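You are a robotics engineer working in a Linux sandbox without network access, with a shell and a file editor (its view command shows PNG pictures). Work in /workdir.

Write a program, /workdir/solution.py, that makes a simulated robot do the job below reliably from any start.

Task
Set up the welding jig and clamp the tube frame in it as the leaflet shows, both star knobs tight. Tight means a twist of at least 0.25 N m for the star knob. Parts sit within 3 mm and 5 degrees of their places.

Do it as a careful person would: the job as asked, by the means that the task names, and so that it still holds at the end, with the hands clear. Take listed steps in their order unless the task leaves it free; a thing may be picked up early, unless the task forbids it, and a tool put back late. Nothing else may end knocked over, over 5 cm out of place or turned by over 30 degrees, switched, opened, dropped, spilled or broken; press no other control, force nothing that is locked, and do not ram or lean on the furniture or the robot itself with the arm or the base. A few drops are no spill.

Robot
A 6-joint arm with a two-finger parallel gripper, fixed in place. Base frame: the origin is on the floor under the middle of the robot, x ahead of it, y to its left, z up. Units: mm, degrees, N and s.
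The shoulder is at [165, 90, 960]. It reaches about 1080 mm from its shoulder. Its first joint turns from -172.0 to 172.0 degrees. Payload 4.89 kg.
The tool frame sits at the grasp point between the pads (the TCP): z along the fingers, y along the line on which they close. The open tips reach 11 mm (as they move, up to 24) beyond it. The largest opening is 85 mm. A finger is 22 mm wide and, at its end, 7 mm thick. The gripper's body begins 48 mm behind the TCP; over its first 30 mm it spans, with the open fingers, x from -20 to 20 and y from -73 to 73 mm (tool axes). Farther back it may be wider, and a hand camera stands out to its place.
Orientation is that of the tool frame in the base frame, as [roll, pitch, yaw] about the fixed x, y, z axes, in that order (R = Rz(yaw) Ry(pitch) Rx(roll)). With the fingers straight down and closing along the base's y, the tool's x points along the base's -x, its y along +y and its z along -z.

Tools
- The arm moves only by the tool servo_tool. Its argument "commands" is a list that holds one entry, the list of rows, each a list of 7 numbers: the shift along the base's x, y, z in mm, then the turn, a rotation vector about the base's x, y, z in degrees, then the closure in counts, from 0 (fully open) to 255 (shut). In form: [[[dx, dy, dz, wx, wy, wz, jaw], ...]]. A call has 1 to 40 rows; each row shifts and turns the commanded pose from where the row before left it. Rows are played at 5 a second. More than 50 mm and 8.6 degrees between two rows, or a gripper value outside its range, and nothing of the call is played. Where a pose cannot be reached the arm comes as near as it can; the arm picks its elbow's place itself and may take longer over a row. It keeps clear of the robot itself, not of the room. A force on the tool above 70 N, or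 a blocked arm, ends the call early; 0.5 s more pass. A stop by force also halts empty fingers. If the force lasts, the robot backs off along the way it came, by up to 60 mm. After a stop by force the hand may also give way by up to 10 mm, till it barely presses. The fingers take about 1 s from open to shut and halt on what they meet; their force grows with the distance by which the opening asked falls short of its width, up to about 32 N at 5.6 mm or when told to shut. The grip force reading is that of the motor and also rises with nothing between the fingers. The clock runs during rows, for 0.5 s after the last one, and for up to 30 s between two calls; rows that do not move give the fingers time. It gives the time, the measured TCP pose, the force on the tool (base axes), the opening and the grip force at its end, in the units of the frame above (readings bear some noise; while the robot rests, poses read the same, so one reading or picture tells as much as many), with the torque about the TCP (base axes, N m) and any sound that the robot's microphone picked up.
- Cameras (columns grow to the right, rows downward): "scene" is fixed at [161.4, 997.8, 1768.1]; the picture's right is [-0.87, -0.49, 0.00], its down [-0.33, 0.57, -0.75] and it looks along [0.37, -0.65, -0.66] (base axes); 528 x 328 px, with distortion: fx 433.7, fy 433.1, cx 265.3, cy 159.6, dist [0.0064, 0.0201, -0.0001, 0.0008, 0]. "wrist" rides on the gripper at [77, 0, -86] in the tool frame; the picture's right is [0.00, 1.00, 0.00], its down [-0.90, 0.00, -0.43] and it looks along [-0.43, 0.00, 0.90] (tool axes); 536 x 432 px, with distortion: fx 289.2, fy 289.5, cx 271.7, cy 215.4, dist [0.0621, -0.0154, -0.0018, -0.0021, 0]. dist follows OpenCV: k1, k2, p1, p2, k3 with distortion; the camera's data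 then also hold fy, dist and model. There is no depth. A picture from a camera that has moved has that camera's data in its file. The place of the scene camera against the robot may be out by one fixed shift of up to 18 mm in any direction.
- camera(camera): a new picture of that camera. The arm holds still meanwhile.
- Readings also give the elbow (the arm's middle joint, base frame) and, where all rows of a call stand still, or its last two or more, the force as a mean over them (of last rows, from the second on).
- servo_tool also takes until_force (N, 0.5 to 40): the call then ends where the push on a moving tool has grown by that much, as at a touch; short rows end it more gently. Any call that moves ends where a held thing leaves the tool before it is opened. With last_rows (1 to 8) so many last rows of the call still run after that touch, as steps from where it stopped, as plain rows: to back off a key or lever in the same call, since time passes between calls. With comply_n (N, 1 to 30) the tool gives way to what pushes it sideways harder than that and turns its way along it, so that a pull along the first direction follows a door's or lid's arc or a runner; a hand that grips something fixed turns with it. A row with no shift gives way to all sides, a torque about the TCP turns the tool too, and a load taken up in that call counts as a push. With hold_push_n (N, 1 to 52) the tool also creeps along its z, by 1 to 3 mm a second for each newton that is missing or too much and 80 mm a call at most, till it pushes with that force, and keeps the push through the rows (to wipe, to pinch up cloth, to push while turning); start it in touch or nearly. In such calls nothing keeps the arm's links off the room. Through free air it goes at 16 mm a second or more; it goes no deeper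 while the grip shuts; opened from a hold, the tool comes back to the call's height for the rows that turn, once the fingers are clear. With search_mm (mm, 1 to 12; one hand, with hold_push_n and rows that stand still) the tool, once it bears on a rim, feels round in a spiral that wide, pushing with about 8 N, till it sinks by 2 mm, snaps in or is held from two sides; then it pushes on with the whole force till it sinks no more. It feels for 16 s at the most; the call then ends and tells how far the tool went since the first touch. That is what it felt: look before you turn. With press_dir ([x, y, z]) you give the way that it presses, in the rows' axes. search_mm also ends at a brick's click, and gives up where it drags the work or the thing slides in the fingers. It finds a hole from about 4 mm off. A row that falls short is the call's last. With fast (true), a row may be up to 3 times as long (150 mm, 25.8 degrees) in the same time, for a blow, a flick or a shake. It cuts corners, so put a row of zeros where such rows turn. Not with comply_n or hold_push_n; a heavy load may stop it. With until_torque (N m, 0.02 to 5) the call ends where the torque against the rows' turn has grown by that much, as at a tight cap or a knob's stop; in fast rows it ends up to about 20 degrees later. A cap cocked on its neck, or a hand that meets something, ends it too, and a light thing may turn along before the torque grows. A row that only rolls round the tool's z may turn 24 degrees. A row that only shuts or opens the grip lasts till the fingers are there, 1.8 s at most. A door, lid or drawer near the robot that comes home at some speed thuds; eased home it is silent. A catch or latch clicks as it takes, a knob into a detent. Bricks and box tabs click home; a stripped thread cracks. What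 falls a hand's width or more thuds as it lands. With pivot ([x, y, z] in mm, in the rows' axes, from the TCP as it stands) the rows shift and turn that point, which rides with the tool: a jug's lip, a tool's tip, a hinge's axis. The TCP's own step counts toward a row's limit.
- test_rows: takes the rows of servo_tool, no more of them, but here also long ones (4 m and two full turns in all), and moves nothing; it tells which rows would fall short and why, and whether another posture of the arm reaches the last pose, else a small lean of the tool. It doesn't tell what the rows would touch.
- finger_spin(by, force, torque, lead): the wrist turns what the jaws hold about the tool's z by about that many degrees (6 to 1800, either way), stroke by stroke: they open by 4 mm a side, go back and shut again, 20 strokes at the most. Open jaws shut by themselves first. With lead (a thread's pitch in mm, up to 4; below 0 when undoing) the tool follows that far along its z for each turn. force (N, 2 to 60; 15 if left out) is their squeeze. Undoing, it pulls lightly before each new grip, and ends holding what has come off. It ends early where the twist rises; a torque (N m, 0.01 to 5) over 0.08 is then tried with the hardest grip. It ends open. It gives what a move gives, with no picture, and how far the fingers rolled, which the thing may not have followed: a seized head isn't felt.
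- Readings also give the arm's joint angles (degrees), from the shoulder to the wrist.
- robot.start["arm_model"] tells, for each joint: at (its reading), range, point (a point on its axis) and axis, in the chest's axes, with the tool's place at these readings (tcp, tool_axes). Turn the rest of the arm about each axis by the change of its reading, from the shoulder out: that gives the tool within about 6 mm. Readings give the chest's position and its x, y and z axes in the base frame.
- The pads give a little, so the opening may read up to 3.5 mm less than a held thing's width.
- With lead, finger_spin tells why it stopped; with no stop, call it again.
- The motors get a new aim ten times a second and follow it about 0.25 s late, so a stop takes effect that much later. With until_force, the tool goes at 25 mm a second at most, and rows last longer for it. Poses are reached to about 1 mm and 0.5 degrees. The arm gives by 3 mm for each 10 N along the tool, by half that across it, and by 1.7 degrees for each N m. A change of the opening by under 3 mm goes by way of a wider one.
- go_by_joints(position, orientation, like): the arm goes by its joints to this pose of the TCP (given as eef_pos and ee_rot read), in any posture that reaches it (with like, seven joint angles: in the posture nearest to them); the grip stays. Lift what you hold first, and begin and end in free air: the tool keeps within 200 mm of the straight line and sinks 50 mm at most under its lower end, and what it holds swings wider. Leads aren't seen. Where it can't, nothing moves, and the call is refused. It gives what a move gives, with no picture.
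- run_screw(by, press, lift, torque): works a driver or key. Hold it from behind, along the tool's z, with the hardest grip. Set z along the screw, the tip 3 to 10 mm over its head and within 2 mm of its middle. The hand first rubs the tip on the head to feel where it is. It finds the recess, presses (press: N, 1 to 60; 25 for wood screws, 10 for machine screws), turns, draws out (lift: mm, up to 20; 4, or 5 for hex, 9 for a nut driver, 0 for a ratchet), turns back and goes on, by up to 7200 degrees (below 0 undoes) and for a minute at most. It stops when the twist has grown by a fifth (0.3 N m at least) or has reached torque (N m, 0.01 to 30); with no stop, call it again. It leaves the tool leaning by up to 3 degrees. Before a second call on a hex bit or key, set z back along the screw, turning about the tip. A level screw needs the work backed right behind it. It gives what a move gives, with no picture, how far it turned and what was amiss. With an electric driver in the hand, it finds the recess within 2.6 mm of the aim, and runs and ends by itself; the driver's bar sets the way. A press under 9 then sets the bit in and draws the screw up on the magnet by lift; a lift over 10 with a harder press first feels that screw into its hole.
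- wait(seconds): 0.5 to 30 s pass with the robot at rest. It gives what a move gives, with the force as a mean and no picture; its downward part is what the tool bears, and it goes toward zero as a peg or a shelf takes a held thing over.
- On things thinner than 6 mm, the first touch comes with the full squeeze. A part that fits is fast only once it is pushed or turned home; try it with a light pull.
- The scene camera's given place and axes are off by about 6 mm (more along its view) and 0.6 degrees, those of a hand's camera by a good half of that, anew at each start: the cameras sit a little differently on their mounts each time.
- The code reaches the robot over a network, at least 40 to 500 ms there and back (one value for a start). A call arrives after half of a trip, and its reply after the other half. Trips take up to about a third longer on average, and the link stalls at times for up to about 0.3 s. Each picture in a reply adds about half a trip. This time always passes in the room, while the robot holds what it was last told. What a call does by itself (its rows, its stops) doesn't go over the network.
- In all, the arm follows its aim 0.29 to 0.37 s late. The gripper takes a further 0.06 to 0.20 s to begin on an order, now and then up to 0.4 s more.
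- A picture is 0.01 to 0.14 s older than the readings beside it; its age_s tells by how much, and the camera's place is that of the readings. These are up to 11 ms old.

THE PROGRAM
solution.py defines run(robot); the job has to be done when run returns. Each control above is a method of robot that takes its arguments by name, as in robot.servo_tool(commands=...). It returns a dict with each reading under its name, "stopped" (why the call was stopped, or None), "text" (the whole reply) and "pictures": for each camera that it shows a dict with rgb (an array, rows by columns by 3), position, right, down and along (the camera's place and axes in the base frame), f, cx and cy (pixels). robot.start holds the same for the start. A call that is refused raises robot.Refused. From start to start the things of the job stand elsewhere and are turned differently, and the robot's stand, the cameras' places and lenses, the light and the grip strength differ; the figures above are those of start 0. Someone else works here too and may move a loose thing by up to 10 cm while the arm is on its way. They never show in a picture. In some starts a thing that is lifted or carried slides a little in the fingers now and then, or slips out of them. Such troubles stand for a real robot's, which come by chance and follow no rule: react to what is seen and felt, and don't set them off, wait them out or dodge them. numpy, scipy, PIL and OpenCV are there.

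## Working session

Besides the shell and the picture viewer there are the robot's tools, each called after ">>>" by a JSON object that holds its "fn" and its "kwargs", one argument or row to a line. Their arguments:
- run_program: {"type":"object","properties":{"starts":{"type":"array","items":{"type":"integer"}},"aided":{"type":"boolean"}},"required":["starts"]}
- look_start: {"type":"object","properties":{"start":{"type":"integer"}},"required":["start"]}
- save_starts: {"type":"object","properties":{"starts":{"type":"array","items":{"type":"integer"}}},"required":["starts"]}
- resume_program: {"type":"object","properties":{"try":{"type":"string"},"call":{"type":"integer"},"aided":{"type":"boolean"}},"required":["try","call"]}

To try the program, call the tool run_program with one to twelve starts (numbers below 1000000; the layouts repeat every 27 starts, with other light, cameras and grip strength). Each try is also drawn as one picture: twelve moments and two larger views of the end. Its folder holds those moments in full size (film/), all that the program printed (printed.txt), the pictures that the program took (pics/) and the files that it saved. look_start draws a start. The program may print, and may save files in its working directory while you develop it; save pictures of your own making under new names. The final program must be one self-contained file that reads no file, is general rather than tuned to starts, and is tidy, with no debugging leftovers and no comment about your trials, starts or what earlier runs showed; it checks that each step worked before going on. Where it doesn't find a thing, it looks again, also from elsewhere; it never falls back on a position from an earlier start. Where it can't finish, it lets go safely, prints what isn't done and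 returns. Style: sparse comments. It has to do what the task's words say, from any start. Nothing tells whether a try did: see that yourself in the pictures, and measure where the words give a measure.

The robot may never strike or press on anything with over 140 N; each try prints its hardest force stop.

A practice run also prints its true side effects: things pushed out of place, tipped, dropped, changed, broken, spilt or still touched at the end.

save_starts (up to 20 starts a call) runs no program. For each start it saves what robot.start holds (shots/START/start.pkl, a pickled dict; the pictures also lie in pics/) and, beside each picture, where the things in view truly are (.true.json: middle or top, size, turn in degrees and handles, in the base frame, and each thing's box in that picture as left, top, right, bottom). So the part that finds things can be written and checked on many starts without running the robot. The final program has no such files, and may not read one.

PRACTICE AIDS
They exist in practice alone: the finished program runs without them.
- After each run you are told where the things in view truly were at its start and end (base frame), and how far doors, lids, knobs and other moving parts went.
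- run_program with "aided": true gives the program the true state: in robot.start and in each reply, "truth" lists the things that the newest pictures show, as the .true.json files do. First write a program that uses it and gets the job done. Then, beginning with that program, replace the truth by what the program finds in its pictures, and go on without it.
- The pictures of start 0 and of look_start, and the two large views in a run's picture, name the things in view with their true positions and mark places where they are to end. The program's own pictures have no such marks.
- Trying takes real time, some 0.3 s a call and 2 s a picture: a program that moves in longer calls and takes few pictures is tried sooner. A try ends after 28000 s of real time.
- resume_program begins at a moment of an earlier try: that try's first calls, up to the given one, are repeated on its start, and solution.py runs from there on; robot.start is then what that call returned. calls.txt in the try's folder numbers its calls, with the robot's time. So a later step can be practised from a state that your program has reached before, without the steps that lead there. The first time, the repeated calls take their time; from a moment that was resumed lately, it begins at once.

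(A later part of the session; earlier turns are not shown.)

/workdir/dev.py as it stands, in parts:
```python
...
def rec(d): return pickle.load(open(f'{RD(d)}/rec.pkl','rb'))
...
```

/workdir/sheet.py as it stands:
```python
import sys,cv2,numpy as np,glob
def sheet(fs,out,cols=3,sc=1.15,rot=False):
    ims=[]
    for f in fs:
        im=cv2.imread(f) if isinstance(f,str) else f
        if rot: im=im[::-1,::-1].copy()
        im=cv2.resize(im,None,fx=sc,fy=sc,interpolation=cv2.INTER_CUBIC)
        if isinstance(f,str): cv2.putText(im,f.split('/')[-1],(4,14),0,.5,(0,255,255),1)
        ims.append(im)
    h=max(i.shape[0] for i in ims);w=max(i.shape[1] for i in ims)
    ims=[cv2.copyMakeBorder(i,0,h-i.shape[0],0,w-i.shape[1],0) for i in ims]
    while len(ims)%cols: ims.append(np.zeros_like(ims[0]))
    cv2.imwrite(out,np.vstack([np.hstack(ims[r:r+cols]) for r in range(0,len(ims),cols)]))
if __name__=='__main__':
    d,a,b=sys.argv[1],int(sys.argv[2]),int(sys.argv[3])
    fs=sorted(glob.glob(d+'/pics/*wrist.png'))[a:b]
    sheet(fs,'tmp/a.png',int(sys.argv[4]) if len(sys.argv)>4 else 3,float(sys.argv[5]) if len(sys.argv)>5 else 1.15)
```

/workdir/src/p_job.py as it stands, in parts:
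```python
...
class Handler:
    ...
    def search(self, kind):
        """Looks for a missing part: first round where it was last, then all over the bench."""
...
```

```bash
cd /workdir && cat src/o_survey.py && cat src/n_plan.py
```

```text
PLATE_LEVEL = 772.0
# Spots on the plate, with the camera's turn, pitch and distance, from which the plate and the camera are measured.
MEASURING_VIEWS = ((60, -110, -150, 10, 220), (0, -110, -80, 45, 235), (-70, 0, -10, 5, 200), (0, 110, 60, 45, 235),
                   (60, 110, 130, 10, 220), (60, 0, -10, 50, 380))
SURVEY_SPOTS = ((150, 0), (130, 260), (130, 500), (-90, 480), (-90, 240), (-130, 0), (-100, -240), (-100, -480),
                (130, -500), (130, -260))


def sight_plate(arm):
    """The plate's rough pose, and a picture that shows all of it."""
    for azimuth in (0, 40, -40, 20, -20, 60, -60):
        arm.go(Pose(arm.base * [1, 1, 0] + 600 * level(azimuth) + (PLATE_LEVEL + 380) * UP, tool_axes(azimuth)))
        found = find_plate(arm.look(), PLATE_LEVEL)
        for _ in range(3):
            pose = found and camera_pose(found[0].p, 370, heading(found[0].R[:, 0]), 8)
            if not pose or not arm.reaches(pose):
                break
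            arm.go(pose)
            view = arm.look()
            found = find_plate(view, found[0].p[2])
            if found and found[2]:
                return found[0], view
    raise Trouble("the jig's plate is nowhere to be seen")


def measure_jig(arm):
    """The plate's exact pose. The same pictures tell how the camera sits on the hand."""
    for _ in range(2):
        jig, view = sight_plate(arm)
        views = [view]
        for x, y, yaw, pitch, distance in MEASURING_VIEWS:
            arm.go(camera_pose(jig([x, y, 0]), distance, arm.facing(jig.p) + yaw, pitch))
            views.append(arm.look())
        jig, mount, counts, misfit = calibrate(views, jig, arm.mount)
        if sum(counts) > 60 and misfit < 0.5:
            arm.mount = mount
            arm.rebase(views[-1].tool.p - arm.pose.p)
            return jig
    raise Trouble("the plate's holes could not be measured")


def survey_pose(arm, jig, roomy, target, distance, swing, steepest):
    """A pose, well short of the leaflet or else roomy, from which the camera sees this spot of the bench."""
    yaw = heading(jig.R[:, 0])
    yaw += wrap(arm.facing(target) - yaw) / 2
    for share, pitch in itertools.product((1, 0.5), range(steepest, 57, 6)):
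        pose = camera_pose(target, distance, yaw + share * swing, pitch)
        if arm.reaches(pose) and (jig.inverse()(pose.p)[0] < 150 or roomy(pose)):
            return pose
    return None


def survey(arm, jig, go, roomy, spots, distance, swing=0.0, steepest=8):
    """Pictures of these spots of the bench top, which are given in the jig's frame."""
    views = []
    for x, y in spots:
        pose = survey_pose(arm, jig, roomy, jig([x, y, -PLATE_HEIGHT]), distance, swing, steepest)
        if pose:
            go(pose)
            views.append(arm.look())
    return views


def explore(arm):
    """Measures the jig and maps what stands and lies round it."""
    jig = measure_jig(arm)
    arm.go(Pose(jig([50, 0, 270]), tool_axes(heading(jig.R[:, 0]), 30)))
    ahead = arm.look()
    views = survey(arm, jig, arm.go, lambda pose: False, SURVEY_SPOTS, 390)
    bench = Bench(jig, np.median([wood_tone(view) for view in views], 0))
    bench.leaflet = bench.find_leaflet(ahead)
    for rack in Finder(bench, views).find([RACK])[:1]:
        bench.rack = rack
        bench.solids.append(rack)
    bench.observe(views, thorough=False)
    if any(map(bench.lacks, KINDS)):
        bench.observe(views)
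    return bench

# For each kind: the width between the pads, the height of the gripped spot, and how far the tips pass that spot.
HOLDS = {STOP: (24.8, 38, 12), LOCATOR: (11.4, 56.5, 9.5), BARREL: (23, 15, 7), WASHER: (24, 6, 4.5), KNOB: (37, 20, 9),
         CLAMP: (25, 7, 5.5), LONG_TUBE: (25, 14, 10), SHORT_TUBE: (25, 14, 10)}
HAND_BACK = [box((20, 105), (-30, 30), (-140, -68)), lathe((46, -78), (46, -190)), lathe((75, -190), (75, -310))]
WRIST_ROOM = (90, 65)


@dataclass
class Grip:
    """A way to hold a part: the tool's pose in the part's frame, the part's axis that is pinched, and a cost."""
    tool: Pose
    across: np.ndarray
    width: float
    cost: float


def side_grips(kind, rough, shift, flip):
    """Grips on the part's sides, as it is mounted."""
    width, height, depth = HOLDS[kind]
    height, tip = 44 if kind is LOCATOR and rough else height, tip_reach(width)
    tips = box((-11, 11), (-width / 2 - 7, width / 2 + 7), (tip,))
    contact = box(shift + np.arange(-10, 11, 4) if kind.long else (0,), (0,), np.arange(kind.height, 2 * height - kind.height, -0.5))
    widest = (60 if kind.long else 180) if rough else 0 if kind is KNOB else 30
    for lean, side in itertools.product(np.arange(-widest, widest + 1, 7.5), (0, -8, 8, -16, 16) if kind.long and rough else (0,)):
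        axes = tool_axes(flip, lean) @ turn(X, side)
        deepest = Pose(np.array([shift, 0, height]) - axes[:, 2] * (tip - depth), axes)
        least = max(deepest(tips)[:, 2].min() - 0.9, -9) / axes[2, 2] if abs(lean) < 63 else 0
        for less in max(least, 0) + np.arange(0, depth + 3 * (abs(lean) > 117), 2.5):
            tool = deepest.moved(-less * axes[:, 2])
            x, _, z = tool.inverse()(contact).T
            overlap = np.sum((np.abs(x) < 9.5) & (z < tip - 2)) / 2
            if overlap >= 3.5:
                yield Grip(tool, Y, width, abs(shift) / (12 if kind.long else 8) + less / 3 + abs(side) / 2 + 3 / overlap)


def end_grips(kind, shift, flip):
    """Grips on the top and the underside of a part that lies on its side."""
    for lean, past, roll in itertools.product(np.arange(-45, 46, 15) if kind.long else (0,),
                                              (7, 3, -1, -4) if kind.height < 30 else (7, 3), (90, -90)):
        axes = turn(X, roll) @ tool_axes(flip, lean)
        tool = Pose(kind.middle + shift * X - axes[:, 2] * (tip_reach(kind.height) - past), axes)
        yield Grip(tool, UP, kind.height, 3 + kind.height / 15 + abs(shift) / 12 - past / 5)


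def hub_grip():
    """A grip on the hub of a knob that lies upside down."""
    axes = tool_axes(0, 180)
    return Grip(Pose((10 - tip_reach(22)) * UP, axes), Y, 22, 4.0)


@functools.cache
def grips(kind, rough):
    """Ways to hold this kind. Rough ones only serve to bring it nearer or to stand it up."""
    shifts = np.arange(-1, 1.1, 1 / 3) * kind.high[0] * (0.7 if rough else 0.2) if kind.long else (0, -4, 4, -7, 7)
    ways = [hub_grip()] if rough and kind is KNOB else []
    for shift, flip in itertools.product(shifts, (0, 180) if kind.period == 360 else (0,)):
        ways += itertools.chain(side_grips(kind, rough, shift, flip), end_grips(kind, shift, flip) if rough else ())
    return ways


def tilts(ways, poses):
    """For each grip and each pose of the part, the fingers' angle from straight down; 180 where a pad would be under it."""
    ups = np.array([pose.R[2] for pose in poses]).T
    slant = np.abs([grip.across for grip in ways] @ ups)
    angles = np.degrees(np.arccos(np.clip([-grip.tool.R[:, 2] for grip in ways] @ ups, -1, 1)))
    return np.where(slant < slant.min(1, keepdims=True) + 0.1, angles, 180.0)


@functools.cache
def symmetries(kind, step=15):
    """Motions of the part that leave its shape in place."""
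    spins = [turn(UP, yaw) for yaw in np.arange(0, 360, kind.period or step)]
    flips = [np.eye(3)] if kind in ONE_WAY_UP else [np.eye(3), turn(Y, 180)]
    return [Pose(kind.middle - flip @ spin @ kind.middle, flip @ spin) for flip in flips for spin in spins]


@functools.cache
def hand(opening):
    return Kind("hand", None, hand_blocks(opening) + HAND_BACK, spacing=100.0)


@dataclass
class Plan:
    """Where the tool takes a part and where it leaves it."""
    grip: Grip
    pick: Pose
    put: Pose
    open_to_pick: float
    open_to_leave: float
    cost: float


class Planner:
    """Chooses grips and ways that keep the hand clear of everything else."""

    def __init__(self, arm, bench):
        self.arm, self.bench = arm, bench
        self.failed = []
        side = [box(np.arange(-300, 561, 30), (y,), np.arange(0, 300, 30)) for y in (-730, 730)]
        self.walls = bench.jig(np.vstack(side + [box((560,), np.arange(-720, 721, 30), np.arange(0, 500, 30))]))
        self.tall = np.vstack([bench.leaflet.cloud(), self.walls])

    def obstacles(self, near, without=None):
        points = np.vstack([thing.cloud() for thing in self.bench.things() if thing is not without] + [self.walls])
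        offset = points - near
        reach = np.where(offset[:, 2] < -40, 0, 150 + 1.5 * np.maximum(offset[:, 2], 0))
        return points[np.hypot(offset[:, 0], offset[:, 1]) < reach]

    def standoff(self, tool, back=75.0):
        """The pose from which the tool comes in along its fingers."""
        return tool.moved(-back * tool.R[:, 2])

    def wrist_clear(self, tool):
        """Whether the forearm's end and the wrist keep off the bench and all that is on it."""
        bench, joints = self.bench, self.arm.joints(tool)
        things = bench.things() + [bench.top] if joints[0, 2] < bench.table + 200 else [bench.leaflet]
        return all(thing.gap(joint[None], room) >= room for joint, room in zip(joints, WRIST_ROOM) for thing in things)

    def clearance(self, tool, held, most):
        """How far hand and load keep from the leaflet and the walls, counted up to most."""
        load = [Thing(held.kind, tool @ held.pose)] if held else []
        return min(thing.gap(self.tall, most) for thing in [Thing(hand(85), tool)] + load)

    def roomy(self, tool):
        return self.clearance(tool, None, 40) >= 40 and self.wrist_clear(tool)

    def covered(self, thing):
        """Whether a tube or a clamp keeps this thing from being lifted."""
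        return any(Thing(thing.kind, thing.pose.moved(rise * UP)).gap(other.cloud()) < -3
                   for other in self.bench.mounted + self.bench.loose if other.kind.long and other is not thing
                   for rise in (10, 20, 30))

    def stance(self, tool, width, points, play):
        """(cost, opening) of the hand at this pose, or None. play lists how much wider the fingers may open."""
        shut = Thing(hand(width), tool)
        if shut.bottom < self.bench.table + 0.6 or not self.arm.reaches(tool) or not self.arm.reaches(self.standoff(tool)):
            return None
        tight = shut.gap(points)
        if tight < 0.8 or any(np.linalg.norm(tool.p - bad.p) < 3 and np.abs(tool.R - bad.R).max() < 0.2 for bad in self.failed):
            return None
        if not self.wrist_clear(tool) or not self.wrist_clear(self.standoff(tool)):
            return None
        options = []
        for i, wider in enumerate(play):
            opened = Thing(hand(width + wider), tool)
            room = min(tight, opened.gap(points))
            if room > 0.8 and opened.bottom > self.bench.table + 0.3:
                options.append((i + max(5 - room, 0) ** 2 / 3 + max(10 - room, 0) / 10, width + wider))
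            if options and room > tight - 1:
                break
        if not options:
            return None
        cost, opening = min(options)
        return cost + max(self.arm.stretch(tool) - 0.96, 0) * 70, opening

    def best_stance(self, grip, poses, angles, points, play):
        """(cost, opening, tool pose) of the best way to have this grip on the part in one of these poses, or None."""
        tools = [(pose @ grip.tool, angle) for pose, angle in zip(poses, angles) if angle < 63]
        options = [(angle / 15 + (self.arm.roll(tool) / 130) ** 2, tool) for tool, angle in tools]
        best = None
        for cost, tool in sorted(options, key=lambda option: option[0]):
            if best and best[0] < cost + 0.3:
                break
            stance = self.stance(tool, grip.width, points, play)
            if stance and (best is None or cost + stance[0] < best[0]):
                best = cost + stance[0], stance[1], tool
        return best

    def plan(self, thing, goal, rough=False, limit=np.inf, ignore=None, picks=None):
        """The best way to bring this thing to the goal pose in one grip, or None. picks keeps the stances tried on it."""
        kind, ways, picks = thing.kind, grips(thing.kind, rough), {} if picks is None else picks
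        spins = symmetries(STOP if kind is KNOB else kind)
        starts = [thing.pose @ s for s in (spins if rough else symmetries(kind))]
        ends = [goal @ s for s in spins]
        here, there = self.obstacles(thing.centre, ignore or thing), self.obstacles(goal.p, ignore or thing)
        first, last = tilts(ways, starts), tilts(ways, ends)
        least = [grip.cost for grip in ways] + (first.min(1) + last.min(1)) / 15
        least[np.maximum(first.min(1), last.min(1)) > 63] = np.inf
        best = None
        for i in np.argsort(least, kind="stable"):
            if least[i] >= (best.cost - 1.0 if best else limit):
                break
            if i not in picks:
                picks[i] = self.best_stance(ways[i], starts, first[i], here, (14, 10, 7))
            pick = picks[i]
            put = pick and self.best_stance(ways[i], ends, last[i], there, (8, 5))
            if put and (best is None or ways[i].cost + pick[0] + put[0] < best.cost):
                best = Plan(ways[i], pick[2], put[2], pick[1], put[1], ways[i].cost + pick[0] + put[0])
        return best

    def correction(self, thing, goal):
        """A plan for the small move from where the thing is to this pose, or None."""
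        plan = self.plan(thing, thing.pose)
        if plan:
            plan.put = goal @ thing.pose.inverse() @ plan.pick
        return plan

    def free_places(self, thing, rest, count):
        """Poses of the thing on the bench top in this rest, within easy reach and away from all else."""
        bench, kind = self.bench, thing.kind
        others = cKDTree(np.vstack([other.cloud()[:, :2] for other in bench.things() if other is not thing]))
        spots = bench.jig(box(np.arange(-130, 151, 20), np.arange(-560, 561, 20), (-PLATE_HEIGHT,)))
        spots = spots[[not any(solid.covers(spot) for solid in bench.solids) for spot in spots]]
        away = np.linalg.norm((spots - self.arm.base)[:, :2], axis=1)
        detour = np.linalg.norm(spots - thing.centre, axis=1)
        options = []
        for yaw in np.arange(0, 360, 30) if kind.long or abs(rest[2, 2]) < 0.9 else (0,):
            axes = turn(UP, yaw) @ rest
            points = spots[:, None] + (kind.core[:30] - kind.middle) @ axes.T
            on_bench = bench.jig.inverse()(points)[..., :2]
            to_edge = np.minimum(on_bench - BENCH_TOP.low[:2], BENCH_TOP.high[:2] - on_bench).min((1, 2))
            room = np.minimum(others.query(points[..., :2], distance_upper_bound=200)[0].min(1), to_edge / 2)
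            score = np.where(room > 25, np.minimum(room, 70) - np.abs(away - 630) / 6 - detour / 40, -np.inf)
            for _ in range(count):
                i = np.argmax(score)
                origin = spots[i] - axes @ kind.middle * [1, 1, 0] - UP * (kind.corners @ axes[2]).min()
                options += [(score[i], Pose(origin, axes))] * int(score[i] > -np.inf)
                score[np.linalg.norm(spots - spots[i], axis=1) < 90] = -np.inf
        return [pose for _, pose in sorted(options, key=lambda option: -option[0])]

    def cheapest(self, thing, places, picks, usable=None):
        """Which of these places, if usable, the thing is most easily brought to; or None."""
        best, limit = None, 16
        for place in places:
            plan = self.plan(thing, place, True, limit - 1, picks=picks)
            if plan and (best is None or plan.cost < limit) and (usable is None or usable(Thing(thing.kind, place))):
                best, limit = place, min(plan.cost, limit)
        return best

    def stopover(self, thing, goal=None):
        """Where to put a thing so that it gets a step nearer to standing upright within reach of the goal, or None."""
        kind, picks = thing.kind, {}
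        if self.covered(thing) or not self.plan(thing, thing.pose, True, 15, picks=picks):
            return None
        to_goal = lambda moved: not (goal and thing.upright) or self.plan(moved, goal, False, 6, thing)
        to_stand = lambda moved: self.plan(moved, Pose(np.r_[moved.centre[:2], self.bench.table]), True, 14, thing)
        best = self.cheapest(thing, self.free_places(thing, kind.rests[0], 4)[:12], picks, to_goal)
        if not best and not thing.upright and kind.height < 26:
            best = self.cheapest(thing, [place for angle in (32, -32) for place in self.free_places(thing, turn(X, angle), 1)], picks)
        if not best and not thing.upright and not kind.long:
            best = self.cheapest(thing, self.free_places(thing, kind.rests[1], 2), picks, to_stand)
        if not best and self.bench.on_jig(thing):
            best = self.cheapest(thing, self.free_places(thing, thing.pose.R, 1)[::3], picks)
        return best

    def dragging(self, thing):
        """(tool pose, shift) with which the finger tips draw the thing to where it has the most room, or None."""
        around = self.obstacles(thing.centre, thing)
        points, facing = around[around[:, 2] > thing.bottom + 3], self.arm.facing(thing.centre)
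        room = lambda shift: Thing(thing.kind, thing.pose.moved(shift)).gap(points, 25)
        least, shares = min(room(np.zeros(3)), 0) - 0.5, (0.2, 0.4, 0.7, 1)
        shifts = [far * level(yaw) for yaw in range(0, 360, 15) for far in (12, 22, 35)]
        shifts = [shift for shift in shifts
                  if self.bench.top.covers(thing.centre + shift, -15) and all(room(share * shift) > least for share in shares)]
        axes = [tool_axes(facing + swing, lean) for lean in (0, 15, 30) for swing in (0, 90, -90, 45, -45)]
        tools = [Pose(np.r_[thing.centre[:2], thing.top] - tip_reach(0) * R[:, 2], R) for R in axes]
        tools = [tool for tool in tools if self.stance(tool, 0, around, (0,))]
        for shift in sorted(shifts, key=lambda shift: shift @ level(facing) / 35 - room(shift)):
            for tool in tools:
                if all(Thing(hand(0), tool.moved(share * shift - 2 * UP)).gap(around) > 1 for share in shares):
                    return tool, shift
        return None

    def parking(self, held, width):
        """A plan that leaves the load, as it is held now, on a free part of the bench top; or None."""
        grip = Grip(held.pose.inverse(), held.pose.R[1], width, 0.0)
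        thing = Thing(held.kind, self.arm.pose @ held.pose)
        for rest in held.kind.rests:
            for place in self.free_places(thing, rest, 3):
                ends = [place.moved(3 * UP) @ s for s in symmetries(held.kind)]
                put = self.best_stance(grip, ends, tilts([grip], ends)[0], self.obstacles(place.p), (8, 5))
                if put:
                    return Plan(grip, self.arm.pose, put[2], width, put[1], put[0])
        return None

    def raised(self, tool, held):
        """This pose lifted till hand and load pass over the parts, and drawn in where that is out of reach."""
        points = np.vstack([hand(30).corners] + (held.blocks() if held else []))
        tallest = max(thing.top for thing in self.bench.things() if thing is not self.bench.leaflet)
        lowest = min(tool(points)[:, 2].min(), self.arm.joints(tool)[0, 2] + 10 - WRIST_ROOM[0])
        tool = tool.moved(UP * max(tallest + 18 - lowest, 0))
        for _ in range(12):
            if not self.arm.reaches(tool):
                tool = tool.moved(-10 * level(self.arm.facing(tool.p)))
        return tool

    def way(self, goal, held=None):
        """Poses that lead to goal over the parts and past the leaflet. held is the load in the tool's frame."""
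        start, end = self.raised(self.arm.aim, held), self.raised(goal, held)
        detours = [[]]
        for pull in (60, 130, 200):
            back = -pull * self.bench.jig.R[:, 0]
            first, last = start.moved(back), end.moved(back)
            detours += [[first], [last], [first, last]]

        def room(goals):
            poses = self.arm.route(goals)
            if not all(self.arm.reaches(pose, 0.998) for pose in poses):
                return -1.0
            return min(self.clearance(pose, held, 25) for pose in poses)

        options = [[start] + detour + [end, goal] for detour in detours]
        enough = min(room([start]), 25.0) - 1
        return next((goals for goals in options if room(goals) > enough), None) or max(options, key=room)
```

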